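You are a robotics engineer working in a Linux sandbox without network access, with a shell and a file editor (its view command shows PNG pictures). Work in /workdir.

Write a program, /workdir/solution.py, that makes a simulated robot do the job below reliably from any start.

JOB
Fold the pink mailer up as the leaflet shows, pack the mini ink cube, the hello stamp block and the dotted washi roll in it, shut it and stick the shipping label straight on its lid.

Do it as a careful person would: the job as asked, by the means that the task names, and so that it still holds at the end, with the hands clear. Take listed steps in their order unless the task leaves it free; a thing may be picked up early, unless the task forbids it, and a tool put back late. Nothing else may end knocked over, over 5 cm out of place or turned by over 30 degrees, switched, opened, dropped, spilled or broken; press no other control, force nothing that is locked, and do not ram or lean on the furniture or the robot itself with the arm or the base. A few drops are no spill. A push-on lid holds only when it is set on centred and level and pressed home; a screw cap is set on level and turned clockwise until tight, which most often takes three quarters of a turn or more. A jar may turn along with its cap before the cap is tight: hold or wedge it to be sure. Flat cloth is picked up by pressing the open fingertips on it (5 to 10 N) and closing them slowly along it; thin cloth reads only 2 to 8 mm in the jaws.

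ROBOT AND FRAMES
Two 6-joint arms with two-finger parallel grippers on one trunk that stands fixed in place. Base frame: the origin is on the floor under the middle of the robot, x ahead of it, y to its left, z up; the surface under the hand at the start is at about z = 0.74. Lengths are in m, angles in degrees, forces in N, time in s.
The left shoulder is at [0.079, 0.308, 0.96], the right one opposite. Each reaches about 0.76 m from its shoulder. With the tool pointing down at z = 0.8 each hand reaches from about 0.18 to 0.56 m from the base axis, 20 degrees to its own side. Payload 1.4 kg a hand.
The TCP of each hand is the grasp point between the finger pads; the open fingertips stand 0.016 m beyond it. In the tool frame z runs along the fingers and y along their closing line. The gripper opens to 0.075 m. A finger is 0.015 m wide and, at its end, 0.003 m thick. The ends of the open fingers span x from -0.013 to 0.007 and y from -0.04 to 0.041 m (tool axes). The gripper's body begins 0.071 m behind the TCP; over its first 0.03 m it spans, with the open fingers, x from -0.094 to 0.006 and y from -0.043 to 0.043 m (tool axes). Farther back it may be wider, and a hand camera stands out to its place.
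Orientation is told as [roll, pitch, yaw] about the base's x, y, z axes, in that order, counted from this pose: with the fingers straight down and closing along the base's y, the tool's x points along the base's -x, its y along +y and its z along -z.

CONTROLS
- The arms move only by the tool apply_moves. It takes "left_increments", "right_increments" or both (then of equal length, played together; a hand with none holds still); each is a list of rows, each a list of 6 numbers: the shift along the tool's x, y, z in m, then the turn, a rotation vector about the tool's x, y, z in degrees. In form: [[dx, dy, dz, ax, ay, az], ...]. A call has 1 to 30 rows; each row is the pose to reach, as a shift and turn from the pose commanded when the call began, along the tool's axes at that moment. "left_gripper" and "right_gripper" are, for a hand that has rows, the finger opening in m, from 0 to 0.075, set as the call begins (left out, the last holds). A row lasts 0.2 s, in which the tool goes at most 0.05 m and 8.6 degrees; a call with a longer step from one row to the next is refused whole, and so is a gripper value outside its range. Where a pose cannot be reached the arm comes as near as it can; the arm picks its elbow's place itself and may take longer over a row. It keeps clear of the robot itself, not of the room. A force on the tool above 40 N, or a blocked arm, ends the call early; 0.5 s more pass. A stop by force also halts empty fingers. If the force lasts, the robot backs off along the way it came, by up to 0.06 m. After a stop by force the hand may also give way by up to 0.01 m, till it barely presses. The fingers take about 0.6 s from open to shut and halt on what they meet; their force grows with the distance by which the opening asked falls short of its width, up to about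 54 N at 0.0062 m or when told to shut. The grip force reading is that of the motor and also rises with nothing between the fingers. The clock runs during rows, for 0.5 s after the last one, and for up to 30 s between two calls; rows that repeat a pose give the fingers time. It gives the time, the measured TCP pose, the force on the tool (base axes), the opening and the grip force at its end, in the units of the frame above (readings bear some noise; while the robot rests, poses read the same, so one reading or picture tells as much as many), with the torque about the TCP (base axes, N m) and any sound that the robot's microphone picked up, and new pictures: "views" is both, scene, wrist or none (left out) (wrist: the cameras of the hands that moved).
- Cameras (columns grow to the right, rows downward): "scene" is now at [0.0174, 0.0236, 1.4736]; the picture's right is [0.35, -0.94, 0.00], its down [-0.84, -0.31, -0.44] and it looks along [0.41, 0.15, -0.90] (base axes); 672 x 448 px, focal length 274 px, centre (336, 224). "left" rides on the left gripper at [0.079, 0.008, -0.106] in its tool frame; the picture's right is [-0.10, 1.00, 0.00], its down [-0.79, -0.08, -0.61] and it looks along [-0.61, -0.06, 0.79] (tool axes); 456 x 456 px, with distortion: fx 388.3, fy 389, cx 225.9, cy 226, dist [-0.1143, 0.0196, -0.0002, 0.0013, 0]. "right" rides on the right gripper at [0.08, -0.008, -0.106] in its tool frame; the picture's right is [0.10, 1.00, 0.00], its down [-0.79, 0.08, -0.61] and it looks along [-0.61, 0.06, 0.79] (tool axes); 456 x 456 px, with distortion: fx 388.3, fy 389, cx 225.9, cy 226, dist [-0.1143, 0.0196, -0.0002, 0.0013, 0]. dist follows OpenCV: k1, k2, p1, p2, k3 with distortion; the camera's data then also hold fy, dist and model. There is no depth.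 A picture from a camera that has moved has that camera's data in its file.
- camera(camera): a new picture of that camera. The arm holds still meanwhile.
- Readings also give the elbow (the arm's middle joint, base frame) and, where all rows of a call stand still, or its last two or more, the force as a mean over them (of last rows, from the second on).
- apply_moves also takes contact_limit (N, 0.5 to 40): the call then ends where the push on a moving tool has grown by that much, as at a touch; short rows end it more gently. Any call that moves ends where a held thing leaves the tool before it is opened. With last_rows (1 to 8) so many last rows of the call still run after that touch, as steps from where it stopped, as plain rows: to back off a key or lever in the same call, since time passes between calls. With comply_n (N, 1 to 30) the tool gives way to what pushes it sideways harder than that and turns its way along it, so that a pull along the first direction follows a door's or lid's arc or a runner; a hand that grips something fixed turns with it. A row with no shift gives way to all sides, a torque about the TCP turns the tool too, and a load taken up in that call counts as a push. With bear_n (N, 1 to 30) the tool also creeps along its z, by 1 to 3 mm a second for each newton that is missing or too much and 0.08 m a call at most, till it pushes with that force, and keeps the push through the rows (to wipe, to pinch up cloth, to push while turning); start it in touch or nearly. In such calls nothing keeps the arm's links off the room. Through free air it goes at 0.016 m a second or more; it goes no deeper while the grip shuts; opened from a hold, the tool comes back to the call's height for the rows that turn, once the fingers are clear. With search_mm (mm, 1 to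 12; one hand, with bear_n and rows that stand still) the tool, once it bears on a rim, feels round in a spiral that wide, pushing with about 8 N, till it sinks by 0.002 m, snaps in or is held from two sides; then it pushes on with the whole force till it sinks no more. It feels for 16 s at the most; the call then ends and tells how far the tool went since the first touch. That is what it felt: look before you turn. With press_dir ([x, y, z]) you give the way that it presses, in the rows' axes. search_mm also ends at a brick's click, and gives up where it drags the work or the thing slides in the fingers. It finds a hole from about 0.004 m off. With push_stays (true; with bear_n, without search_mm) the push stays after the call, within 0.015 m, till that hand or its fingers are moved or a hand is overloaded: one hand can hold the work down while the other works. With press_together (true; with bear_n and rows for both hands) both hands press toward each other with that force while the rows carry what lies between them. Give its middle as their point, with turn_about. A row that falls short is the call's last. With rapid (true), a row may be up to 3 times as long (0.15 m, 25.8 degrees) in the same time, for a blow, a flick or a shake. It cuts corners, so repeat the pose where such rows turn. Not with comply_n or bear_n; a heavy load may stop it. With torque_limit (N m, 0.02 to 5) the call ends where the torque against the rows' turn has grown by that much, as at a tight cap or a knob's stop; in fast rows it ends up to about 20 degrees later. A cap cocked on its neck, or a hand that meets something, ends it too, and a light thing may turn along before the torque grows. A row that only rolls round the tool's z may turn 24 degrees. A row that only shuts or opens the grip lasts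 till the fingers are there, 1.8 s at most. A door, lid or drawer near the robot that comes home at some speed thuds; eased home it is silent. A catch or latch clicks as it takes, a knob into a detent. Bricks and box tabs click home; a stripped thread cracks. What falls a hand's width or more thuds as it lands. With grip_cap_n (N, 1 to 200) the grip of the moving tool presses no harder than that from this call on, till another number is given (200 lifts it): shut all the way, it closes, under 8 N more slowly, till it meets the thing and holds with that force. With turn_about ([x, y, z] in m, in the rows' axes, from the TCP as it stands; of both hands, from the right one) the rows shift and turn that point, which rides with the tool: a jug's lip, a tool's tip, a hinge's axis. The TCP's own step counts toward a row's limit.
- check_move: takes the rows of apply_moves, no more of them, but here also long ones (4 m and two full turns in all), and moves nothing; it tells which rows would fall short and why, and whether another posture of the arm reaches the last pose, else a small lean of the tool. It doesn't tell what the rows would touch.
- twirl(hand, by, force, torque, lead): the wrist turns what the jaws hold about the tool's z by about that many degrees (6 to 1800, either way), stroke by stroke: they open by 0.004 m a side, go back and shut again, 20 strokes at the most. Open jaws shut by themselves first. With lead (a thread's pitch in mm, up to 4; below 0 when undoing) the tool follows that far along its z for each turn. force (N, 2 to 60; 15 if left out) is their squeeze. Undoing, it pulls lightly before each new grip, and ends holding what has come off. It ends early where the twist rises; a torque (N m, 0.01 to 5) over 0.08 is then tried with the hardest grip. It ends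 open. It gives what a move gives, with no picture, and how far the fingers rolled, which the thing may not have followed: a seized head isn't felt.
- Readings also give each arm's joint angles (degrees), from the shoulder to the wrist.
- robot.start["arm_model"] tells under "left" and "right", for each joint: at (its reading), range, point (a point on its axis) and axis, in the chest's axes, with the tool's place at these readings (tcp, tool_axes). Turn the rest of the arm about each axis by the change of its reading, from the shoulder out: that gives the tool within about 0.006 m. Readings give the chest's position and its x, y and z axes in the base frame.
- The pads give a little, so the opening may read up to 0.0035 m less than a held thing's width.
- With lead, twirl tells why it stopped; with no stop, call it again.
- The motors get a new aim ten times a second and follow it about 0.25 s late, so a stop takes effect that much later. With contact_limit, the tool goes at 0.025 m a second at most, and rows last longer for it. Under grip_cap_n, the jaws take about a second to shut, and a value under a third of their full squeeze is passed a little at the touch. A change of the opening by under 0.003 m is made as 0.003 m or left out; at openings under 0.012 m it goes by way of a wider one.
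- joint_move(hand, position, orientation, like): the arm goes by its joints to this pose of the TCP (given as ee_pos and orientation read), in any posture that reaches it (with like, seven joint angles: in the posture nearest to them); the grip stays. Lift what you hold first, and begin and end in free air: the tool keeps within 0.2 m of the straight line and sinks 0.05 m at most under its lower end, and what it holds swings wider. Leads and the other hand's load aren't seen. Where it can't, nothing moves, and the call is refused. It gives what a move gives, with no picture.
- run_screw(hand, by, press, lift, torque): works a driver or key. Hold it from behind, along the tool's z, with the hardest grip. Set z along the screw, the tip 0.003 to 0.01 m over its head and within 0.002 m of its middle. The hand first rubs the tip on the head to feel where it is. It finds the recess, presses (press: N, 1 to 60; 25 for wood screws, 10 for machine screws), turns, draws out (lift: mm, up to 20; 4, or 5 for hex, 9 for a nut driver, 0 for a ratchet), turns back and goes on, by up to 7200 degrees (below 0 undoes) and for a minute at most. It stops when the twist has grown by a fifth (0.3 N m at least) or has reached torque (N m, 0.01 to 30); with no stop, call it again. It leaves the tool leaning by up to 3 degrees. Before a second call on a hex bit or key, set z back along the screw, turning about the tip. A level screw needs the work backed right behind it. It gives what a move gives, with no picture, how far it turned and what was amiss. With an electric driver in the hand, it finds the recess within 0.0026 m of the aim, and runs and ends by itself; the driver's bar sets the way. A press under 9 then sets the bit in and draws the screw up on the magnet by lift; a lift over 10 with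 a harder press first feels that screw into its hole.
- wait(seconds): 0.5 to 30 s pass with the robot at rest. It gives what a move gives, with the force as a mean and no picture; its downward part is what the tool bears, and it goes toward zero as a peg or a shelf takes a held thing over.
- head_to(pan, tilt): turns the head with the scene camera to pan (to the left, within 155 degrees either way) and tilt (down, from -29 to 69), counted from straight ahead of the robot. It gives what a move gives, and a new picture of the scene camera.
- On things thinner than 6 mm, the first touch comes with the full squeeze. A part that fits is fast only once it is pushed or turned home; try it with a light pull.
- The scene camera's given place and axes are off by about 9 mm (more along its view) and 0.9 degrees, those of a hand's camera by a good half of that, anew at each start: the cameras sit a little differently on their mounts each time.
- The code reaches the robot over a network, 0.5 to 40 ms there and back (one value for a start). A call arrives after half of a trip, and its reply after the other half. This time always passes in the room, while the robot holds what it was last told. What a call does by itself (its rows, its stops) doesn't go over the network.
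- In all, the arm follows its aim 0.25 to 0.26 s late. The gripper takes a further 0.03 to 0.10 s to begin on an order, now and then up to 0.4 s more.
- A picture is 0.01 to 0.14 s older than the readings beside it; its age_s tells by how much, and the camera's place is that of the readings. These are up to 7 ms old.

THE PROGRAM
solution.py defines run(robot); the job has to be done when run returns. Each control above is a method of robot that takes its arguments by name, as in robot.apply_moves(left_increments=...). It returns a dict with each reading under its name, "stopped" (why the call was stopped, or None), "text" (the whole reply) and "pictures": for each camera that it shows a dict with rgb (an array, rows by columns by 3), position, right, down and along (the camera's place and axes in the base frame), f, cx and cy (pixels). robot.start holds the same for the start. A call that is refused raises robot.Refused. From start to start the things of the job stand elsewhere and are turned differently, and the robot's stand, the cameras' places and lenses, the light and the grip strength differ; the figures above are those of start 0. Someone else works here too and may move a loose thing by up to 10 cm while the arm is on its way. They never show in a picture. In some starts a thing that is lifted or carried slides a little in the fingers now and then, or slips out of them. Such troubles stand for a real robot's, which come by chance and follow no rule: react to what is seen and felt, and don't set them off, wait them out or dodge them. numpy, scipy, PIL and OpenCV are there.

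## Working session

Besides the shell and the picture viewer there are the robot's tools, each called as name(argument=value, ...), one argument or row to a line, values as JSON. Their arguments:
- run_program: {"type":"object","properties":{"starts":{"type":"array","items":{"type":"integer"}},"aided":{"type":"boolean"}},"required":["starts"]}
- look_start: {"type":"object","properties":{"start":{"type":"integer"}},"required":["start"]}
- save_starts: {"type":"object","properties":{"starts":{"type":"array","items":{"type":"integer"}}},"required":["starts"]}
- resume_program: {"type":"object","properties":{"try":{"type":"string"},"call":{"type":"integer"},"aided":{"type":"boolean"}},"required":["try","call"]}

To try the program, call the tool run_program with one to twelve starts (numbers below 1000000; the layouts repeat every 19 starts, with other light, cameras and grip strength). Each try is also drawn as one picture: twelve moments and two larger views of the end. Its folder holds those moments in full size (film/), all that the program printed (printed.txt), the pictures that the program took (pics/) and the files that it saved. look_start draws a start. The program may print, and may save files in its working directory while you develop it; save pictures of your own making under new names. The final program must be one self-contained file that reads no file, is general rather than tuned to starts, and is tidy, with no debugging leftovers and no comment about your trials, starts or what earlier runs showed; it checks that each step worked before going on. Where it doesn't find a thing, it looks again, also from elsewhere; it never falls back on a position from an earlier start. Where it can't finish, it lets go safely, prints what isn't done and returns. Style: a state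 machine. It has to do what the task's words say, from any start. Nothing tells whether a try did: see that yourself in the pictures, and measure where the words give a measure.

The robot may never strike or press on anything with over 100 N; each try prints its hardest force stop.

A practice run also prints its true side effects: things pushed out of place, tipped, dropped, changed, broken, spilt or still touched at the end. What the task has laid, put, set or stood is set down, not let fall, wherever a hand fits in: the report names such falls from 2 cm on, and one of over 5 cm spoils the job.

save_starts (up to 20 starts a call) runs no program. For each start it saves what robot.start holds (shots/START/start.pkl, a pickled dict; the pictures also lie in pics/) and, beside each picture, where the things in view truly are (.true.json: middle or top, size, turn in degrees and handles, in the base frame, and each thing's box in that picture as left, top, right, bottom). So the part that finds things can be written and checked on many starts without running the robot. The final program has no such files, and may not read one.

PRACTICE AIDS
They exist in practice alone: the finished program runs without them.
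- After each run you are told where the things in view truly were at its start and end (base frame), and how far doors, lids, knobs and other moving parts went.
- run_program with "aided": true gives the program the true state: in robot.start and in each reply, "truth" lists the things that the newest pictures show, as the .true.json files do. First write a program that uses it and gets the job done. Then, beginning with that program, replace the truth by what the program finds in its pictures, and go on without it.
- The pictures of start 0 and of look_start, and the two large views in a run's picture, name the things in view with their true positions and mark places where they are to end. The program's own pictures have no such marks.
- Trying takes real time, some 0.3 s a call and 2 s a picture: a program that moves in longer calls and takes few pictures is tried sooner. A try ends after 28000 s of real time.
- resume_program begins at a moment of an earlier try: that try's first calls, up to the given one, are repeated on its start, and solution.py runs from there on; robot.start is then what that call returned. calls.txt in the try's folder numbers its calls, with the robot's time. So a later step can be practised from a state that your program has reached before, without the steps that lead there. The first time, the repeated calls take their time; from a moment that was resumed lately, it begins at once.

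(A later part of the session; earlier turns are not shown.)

View /workdir/tmp/m.png

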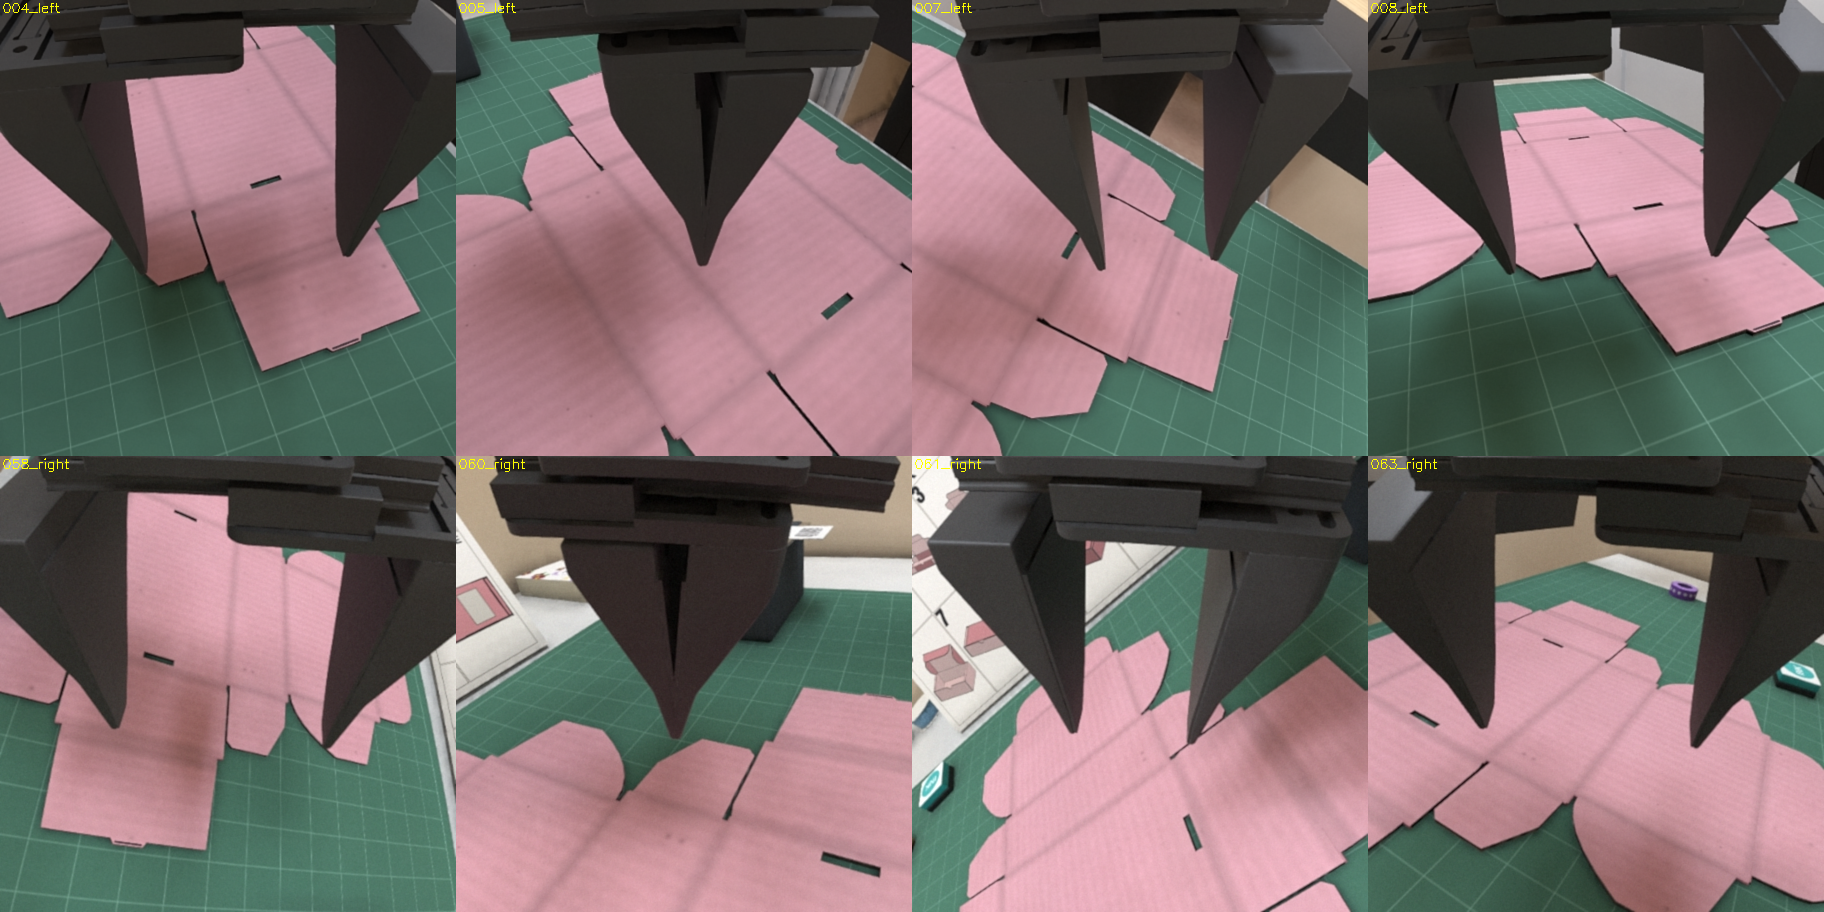

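```bash
cd /workdir; mkdir -p src; cat > src/10_geometry.py <<'E'
import cv2
import numpy as np
from scipy.ndimage import map_coordinates
from scipy.spatial.transform import Rotation

# Lengths are in mm and angles in degrees. The world frame is the base frame with z = 0 on the mat.
MAT_HEIGHT = 749.0
HANDS = ("left", "right")
SIDE = {"left": 1, "right": -1}
OTHER = {"left": "right", "right": "left"}
EX, EY, EZ = np.eye(3)
DOWN = np.diag([-1.0, 1.0, -1.0])
TIP_BEYOND_TCP = 16.0
OPEN = 75.0


class Trouble(Exception):
    """A step did not work."""


def vec(*values):
    return np.array(values, float)


def norm(v):
    return np.linalg.norm(v, axis=-1)


def unit(v):
    v = np.asarray(v, float)
    return v / np.maximum(norm(v), 1e-9)[..., None]


def cross(a, b):
    return vec(a[1] * b[2] - a[2] * b[1], a[2] * b[0] - a[0] * b[2], a[0] * b[1] - a[1] * b[0])


def sin(angle):
    return np.sin(np.radians(angle))


def cos(angle):
    return np.cos(np.radians(angle))


def atan2(y, x):
    return np.degrees(np.arctan2(y, x))


def wrap(angle, period=360.0):
    return (angle + period / 2) % period - period / 2


def turn(rotvec):
    """Rotation matrix of a rotation vector."""
    return cv2.Rodrigues(np.radians(np.asarray(rotvec, float)))[0]


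def rotvec_of(rotation):
    return Rotation.from_matrix(rotation).as_rotvec(degrees=True)


def frame(origin=(0, 0, 0), rotation=np.eye(3)):
    pose = np.eye(4)
    pose[:3, :3], pose[:3, 3] = rotation, origin
    return pose


def inverse(pose):
    return frame(-pose[:3, :3].T @ pose[:3, 3], pose[:3, :3].T)


def about(point, rotvec):
    """The motion that turns about an axis through a point."""
    rotation = turn(rotvec)
    return frame(point - rotation @ point, rotation)


def place(pose, points):
    return np.asarray(points, float) @ pose[:3, :3].T + pose[:3, 3]


def shifted(pose, shift):
    return frame(shift) @ pose


def blend(a, b, share):
    rotation = a[:3, :3] @ turn(share * rotvec_of(a[:3, :3].T @ b[:3, :3]))
    return frame(a[:3, 3] + share * (b[:3, 3] - a[:3, 3]), rotation)


def apart(a, b):
    """Distance and angle between two poses."""
    cosine = (np.sum(a[:3, :3] * b[:3, :3]) - 1) / 2
    return norm(a[:3, 3] - b[:3, 3]), np.degrees(np.arccos(np.clip(cosine, -1, 1)))


def to_world(position):
    return 1000 * np.asarray(position, float) - MAT_HEIGHT * EZ


# ---------------------------------------------------------------------------------------------
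# Kinematics. A hand's pose has the tool's axes and its origin midway between the fingers' ends.

SHOULDER = {hand: vec(60, 300 * SIDE[hand], 960 - MAT_HEIGHT) for hand in HANDS}
JOINT_RANGE = np.array([[-148, 173], [-88, 118], [2, 175], [-88, 88], [2, 178], [-118, 118]], float)
LINKS = vec(20, 264, np.hypot(245, 60), 74, 0)
FOREARM_BEND = atan2(60, 245)
WRIST_TO_TIP = vec(44, 0, 166.3 + TIP_BEYOND_TCP)
LINK_MASS = (1.47, 0.98, 0.47, 0.4, 0.8)
JOINT_FLEX = vec(0.04, 0.04, 0.05, 0.4, 0.4, 0.4)  # degrees per N m
JOINT_PLAY = vec(0.16, 0, 0, 0.08, 0.09, 0)


class Chain:
    """An arm at given joint angles: the joints' points and axes and the hand's pose."""

    def __init__(self, hand, q, links=LINKS, mount=np.eye(4)):
        sense = -SIDE[hand]
        out = vec(cos(q[0]), sense * sin(q[0]), 0)
        across = vec(-out[1], out[0], 0)
        pitch = q[1] + q[2] + q[3]
        slopes = vec(90, q[1], q[1] + q[2] - FOREARM_BEND, pitch, pitch + 90)
        ways = np.outer(sin(slopes), out) + np.outer(cos(slopes), EZ)
        steps = ways[:4] * links[:4, None]
        steps[0] += links[4] * across
        points = SHOULDER[hand] + np.cumsum([np.zeros(3), *steps, np.zeros(3)], axis=0)
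        z = ways[3] * sin(q[4]) + sense * across * cos(q[4])
        x = ways[4] * cos(q[5]) + sense * cross(z, ways[4]) * sin(q[5])
        rotation = np.array([x, cross(z, x), z]).T
        self.points = place(mount, points)
        self.axes = np.array([sense * EZ, across, across, across, sense * ways[4], sense * z]) @ mount[:3, :3].T
        self.ways = np.array([*ways[:4], across]) @ mount[:3, :3].T
        self.pose = mount @ frame(points[5] + rotation @ WRIST_TO_TIP, rotation)

    def levers(self, point):
        """Motion of a point of the hand in mm per radian of each joint."""
        return np.cross(self.axes, point - self.points)

    def gravity(self):
        """Torque of the arm's weight on each joint in N m."""
        p, z = self.points, self.pose[:3, 2]
        centres = np.array([(p[1] + p[2]) / 2, (p[2] + p[3]) / 2, 0.2 * p[3] + 0.8 * p[4], p[4] + 5 * z, p[4] + 80 * z])
        torque = np.zeros(6)
        for joint in range(1, 6):
            moment = np.dot(LINK_MASS[joint - 1:], centres[joint - 1:] - p[joint])
            torque[joint] = cross(moment, -0.00981 * EZ) @ self.axes[joint]
        return torque


def solve_arm(hand, pose):
    """Joint angles of the nominal arm for a pose, and how far they stay inside its limits."""
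    sense = -SIDE[hand]
    x, z = pose[:3, 0], pose[:3, 2]
    wrist = pose[:3, 3] - pose[:3, :3] @ WRIST_TO_TIP - SHOULDER[hand]
    swing = atan2(wrist[1], wrist[0])
    out = vec(cos(swing), sin(swing), 0)
    sideways = np.degrees(np.arcsin(np.clip(z[1] * out[0] - z[0] * out[1], -1, 1)))
    pitch = atan2(z @ out, z[2]) % 360
    reach, rise = wrist @ out - LINKS[0] - LINKS[3] * sin(pitch), wrist[2] - LINKS[3] * cos(pitch)
    upper, fore, span = LINKS[1], LINKS[2], np.hypot(reach, rise)
    bend = np.degrees(np.arccos(np.clip((span ** 2 - upper ** 2 - fore ** 2) / (2 * upper * fore), -1, 1)))
    lift = atan2(reach, rise) - atan2(fore * sin(bend), upper + fore * cos(bend))
    unrolled = out * cos(pitch) - EZ * sin(pitch)
    roll = atan2(cross(unrolled, x) @ z, unrolled @ x)
    elbow = bend + FOREARM_BEND
    q = vec(sense * swing, lift, elbow, pitch - lift - elbow, 90 - sense * sideways, sense * roll)
    return q, min((q - JOINT_RANGE[:, 0]).min(), (JOINT_RANGE[:, 1] - q).min(), upper + fore - span)


def read_pose(reply, hand):
    rotation = Rotation.from_euler("xyz", reply[hand + "_orientation"], degrees=True).as_matrix() @ DOWN
    return frame(to_world(reply[hand + "_ee_pos"]) + TIP_BEYOND_TCP * rotation[:, 2], rotation)


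def read_joints(reply, hand):
    """Joint angles, refined by the position reading, which has finer steps than they have."""
    q = (np.delete(reply[hand + "_joint angles"], 2) * 3 + solve_arm(hand, read_pose(reply, hand))[0]) / 4
    chain = Chain(hand, q)
    tcp = place(chain.pose, -TIP_BEYOND_TCP * EZ)
    levers = np.radians(chain.levers(tcp))
    miss = to_world(reply[hand + "_ee_pos"]) - tcp
    return q + levers @ np.linalg.solve(levers.T @ levers + np.eye(3), miss)


def true_chain(hand, q, errors, swing=0.0):
    """The real arm at read joint angles; swing is the way (-1 to 1) the first joint last went."""
    load = Chain(hand, q).gravity()
    play = np.tanh(20 * load)
    play[0] = -swing
    mount = frame(errors[0:3]) @ about(SHOULDER[hand], errors[3:6])
    return Chain(hand, q + errors[6:12] + JOINT_FLEX * load + JOINT_PLAY * play, LINKS + errors[12:17], mount)


E
cat > src/20_mailer.py <<'E'
# ---------------------------------------------------------------------------------------------
# The mailer. Its frame lies on the mat under the middle of its floor, x towards the lid, y left.

CARD = 1.6
HALF_DEPTH, HALF_WIDTH, WALL = 51.5, 83.2, 53.1
EAR_HINGE, TOP_HINGE, INNER_HINGE, INNER_END = 80.0, 136.3, 143.2, 194.1
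LID_HINGE, FLAP_HINGE, FLAP_END, WING_HINGE = 104.6, 204.2, 251.0, 71.9


class Panel:
    """A stiff part of the blank: its outline as it lies flat and the crease that it hangs on."""

    def __init__(self, parent, pivot, axis, outline, holes=()):
        self.parent = parent
        self.pivot, self.axis = vec(*pivot, CARD / 2), vec(*axis, 0)
        self.outline = np.array(outline, float)
        self.holes = [np.array(hole, float) for hole in holes]

    def covers(self, points):
        a, b = self.outline, np.roll(self.outline, -1, axis=0)
        x, y = points[:, :1], points[:, 1:2]
        meets = a[:, 0] + (y - a[:, 1]) * (b[:, 0] - a[:, 0]) / (b[:, 1] - a[:, 1] + 1e-12)
        return (((a[:, 1] > y) != (b[:, 1] > y)) & (x < meets)).sum(axis=1) % 2 == 1

    def rim(self, step=3.0):
        """Points along the panel's edges, each with the edge's outward normal."""
        rows = []
        for index, loop in enumerate([self.outline] + self.holes):
            outward = np.sign(cv2.contourArea(loop.astype(np.float32), oriented=True)) * (-1 if index else 1)
            for a, b in zip(loop, np.roll(loop, -1, axis=0)):
                length, way = norm(b - a), unit(b - a)
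                count = int((length - 2) / step)
                for k in range(count):
                    point = a + way * (1.5 + (k + 0.5) / count * (length - 3))
                    rows.append([*point, outward * way[1], -outward * way[0]])
        return np.array(rows)


def make_panels():
    def both_halves(half):
        return half + [(x, -y) for x, y in half[::-1] if y]

    d, w = HALF_DEPTH, HALF_WIDTH
    slot = np.array([(-10.5, 74.3), (10.5, 74.3), (10.5, 78.5), (-10.5, 78.5)])
    ear = np.array([(54.6, 80), (54.5, 122.5), (58.5, 127.1), (86.5, 127.1), (101, 102), (102.3, 80)])
    wing = np.array([(107.3, 71.9), (108.9, 80.1), (113.7, 89.2), (123.2, 99), (135.1, 107.6), (149.3, 115.8),
                     (182.4, 115.8), (197.7, 71.9)])
    outer = np.array([(-52.6, w), (-53, TOP_HINGE), (53, TOP_HINGE), (52.6, w)])
    top = np.array([(-48.7, TOP_HINGE), (-48.7, INNER_HINGE), (48.7, INNER_HINGE), (48.7, TOP_HINGE)])
    inner = np.array([(-48.7, INNER_HINGE), (-45.8, INNER_END), (-9.5, INNER_END), (-8, 197.3), (8, 197.3),
                      (9.5, INNER_END), (45.8, INNER_END), (48.7, INNER_HINGE)])
    front = [(-93.3, 0), (-94.5, 5.2), (-98.8, 9.5), (-104.3, 10.8), (-104.3, 80), (-d, 80)]
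    flap = [(FLAP_HINGE, 67.4), (229.6, 67.5), (237.6, 65.6), (244.7, 60.8), (249.2, 53.9), (FLAP_END, 45.8)]
    panels = {
        "floor": Panel(None, (0, 0), (0, 0), both_halves([(-d, w), (d, w)]), [slot, slot * (1, -1)]),
        "front": Panel("floor", (-d, 0), (0, 1), both_halves(front)),
        "back": Panel("floor", (d, 0), (0, -1), both_halves([(d, 80), (LID_HINGE, 80)])),
        "lid": Panel("back", (LID_HINGE, 0), (0, -1), both_halves([(LID_HINGE, 71.9), (FLAP_HINGE, 71.9)])),
        "flap": Panel("lid", (FLAP_HINGE, 0), (0, -1), both_halves(flap)),
    }
    for side, s in SIDE.items():
        panels[side + " outer"] = Panel("floor", (0, s * w), (s, 0), outer * (1, s))
        panels[side + " top"] = Panel(side + " outer", (0, s * TOP_HINGE), (s, 0), top * (1, s))
        panels[side + " inner"] = Panel(side + " top", (0, s * INNER_HINGE), (s, 0), inner * (1, s))
        panels[side + " front ear"] = Panel("front", (0, s * EAR_HINGE), (s, 0), ear * (-1, s))
        panels[side + " back ear"] = Panel("back", (0, s * EAR_HINGE), (s, 0), ear * (1, s))
        panels[side + " wing"] = Panel("lid", (0, s * WING_HINGE), (s, 0), wing * (1, s))
    return panels


PANELS = make_panels()
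CREASES = list(PANELS)[1:]
RIMS = {name: panel.rim() for name, panel in PANELS.items()}


def lineage(name):
    """The creases between the floor and a panel."""
    return [] if name == "floor" else lineage(PANELS[name].parent) + [name]


def folded(base, angles):
    """For each panel, the motion from the flat blank's frame to where the panel is."""
    poses = {"floor": base}
    for name in CREASES:
        panel = PANELS[name]
        poses[name] = poses[panel.parent] @ about(panel.pivot, panel.axis * angles.get(name, 0.0))
    return poses


def first_hit(poses, eye, points, skip=None):
    """Where the sight lines to the points first meet card, as a share of their length."""
    nearest = np.full(len(points), np.inf)
    for name, pose in poses.items():
        if name != skip:
            back = inverse(pose)
            start, ends = place(back, eye), place(back, points)
            share = (CARD / 2 - start[2]) / (ends[:, 2] - start[2] + 1e-9)
            hit = (share > 0) & PANELS[name].covers(start[:2] + share[:, None] * (ends - start)[:, :2])
            nearest[hit] = np.minimum(nearest[hit], share[hit])
    return nearest


E
cat > tmp/tips.py <<'E'
exec(open('tmp/t2.py').read().split("from scipy.optimize")[0])
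from scipy.linalg import block_diag
sd=dict(off123=.38,off456=1.6,camp=4.2,camr=.3,basep=4.3,baser=.7,len=.55,g2=.04,g3=.06,g4=.4,g5=.4,b1=.11,e1=.2,s4=.08,s5=.09)
ims=[]
for s,h,O in ALL:
    O=[o for o in O if o['rms']<.2 and o['n']>60]; bl=[blocks(h,o) for o in O]
    J=np.vstack([np.hstack([b[n] for n in sd]) for b,_ in bl]); S=np.concatenate([[sd[n]**2]*bl[0][0][n].shape[1] for n in sd])
    C=block_diag(*[np.linalg.inv(o['A'])*.5+(j*np.array([.05,.04,.02,.07,.02,.02])**2)@j.T for o,(_,j) in zip(O,bl)])
    th=S*(J.T@np.linalg.solve((J*S)@J.T+C,np.concatenate([o['x'] for o in O])))
    st,L=pickle.load(open(f'runs/006_start{s}/log.pkl','rb')); L=[o for o in L if o['h']==h]
    cp=np.mean([rpy(*o[h+'_orientation']).T@(o['pictures'][h]['position']-o[h+'_ee_pos']) for o in L],0)
    ax={k:np.mean([rpy(*o[h+'_orientation']).T@o['pictures'][h][k] for o in L],0) for k in('right','down','along')}
    np.set_printoptions(precision=4); print(h,cp*1000,ax,Rot.from_matrix(np.array(list(ax.values())).T).as_rotvec(degrees=True))
    c=dict(L[0]['pictures'][h]); c['position']=cp+th[6:9]/1000; Rr=Rot.from_rotvec(th[9:12],degrees=True).as_matrix()
    for k in ax: c[k]=Rr@ax[k]
    row=[]
    for g,ur in((.075,(-48,-28)),(0,(-10,10)),(.075,(28,48))):
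        A=np.array([o['pictures'][h]['rgb'] for o in L if abs(o[h+'_finger_gap']-g)<.002]); c['rgb']=np.percentile(A,80,axis=0).astype(np.uint8)
        row.append(rect(c,np.array([.006,0,.016]),np.array([0,1.,0]),np.array([0,0,1.]),ur,(-16,6),14,grid=2))
    ims.append(np.hstack(row))
cv2.imwrite('tmp/m.png',np.vstack([np.hstack(ims[i:i+2]) for i in(0,2,4)]))
E
python3 -W ignore tmp/tips.py | tail -2
```

```text
left [  78.9183    7.3757 -105.7942] {'right': array([-0.0972,  0.9953,  0.0003]), 'down': array([-0.7874, -0.0767, -0.6117]), 'along': array([-0.6088, -0.0597,  0.7911])} [-28.4121 -31.3486  91.7505]
right [  80.9749   -7.2482 -106.8837] {'right': array([0.0974, 0.9952, 0.0001]), 'down': array([-0.7874,  0.0772, -0.6116]), 'along': array([-0.6087,  0.0595,  0.7912])} [-30.5321 -27.6977  81.1052]
```

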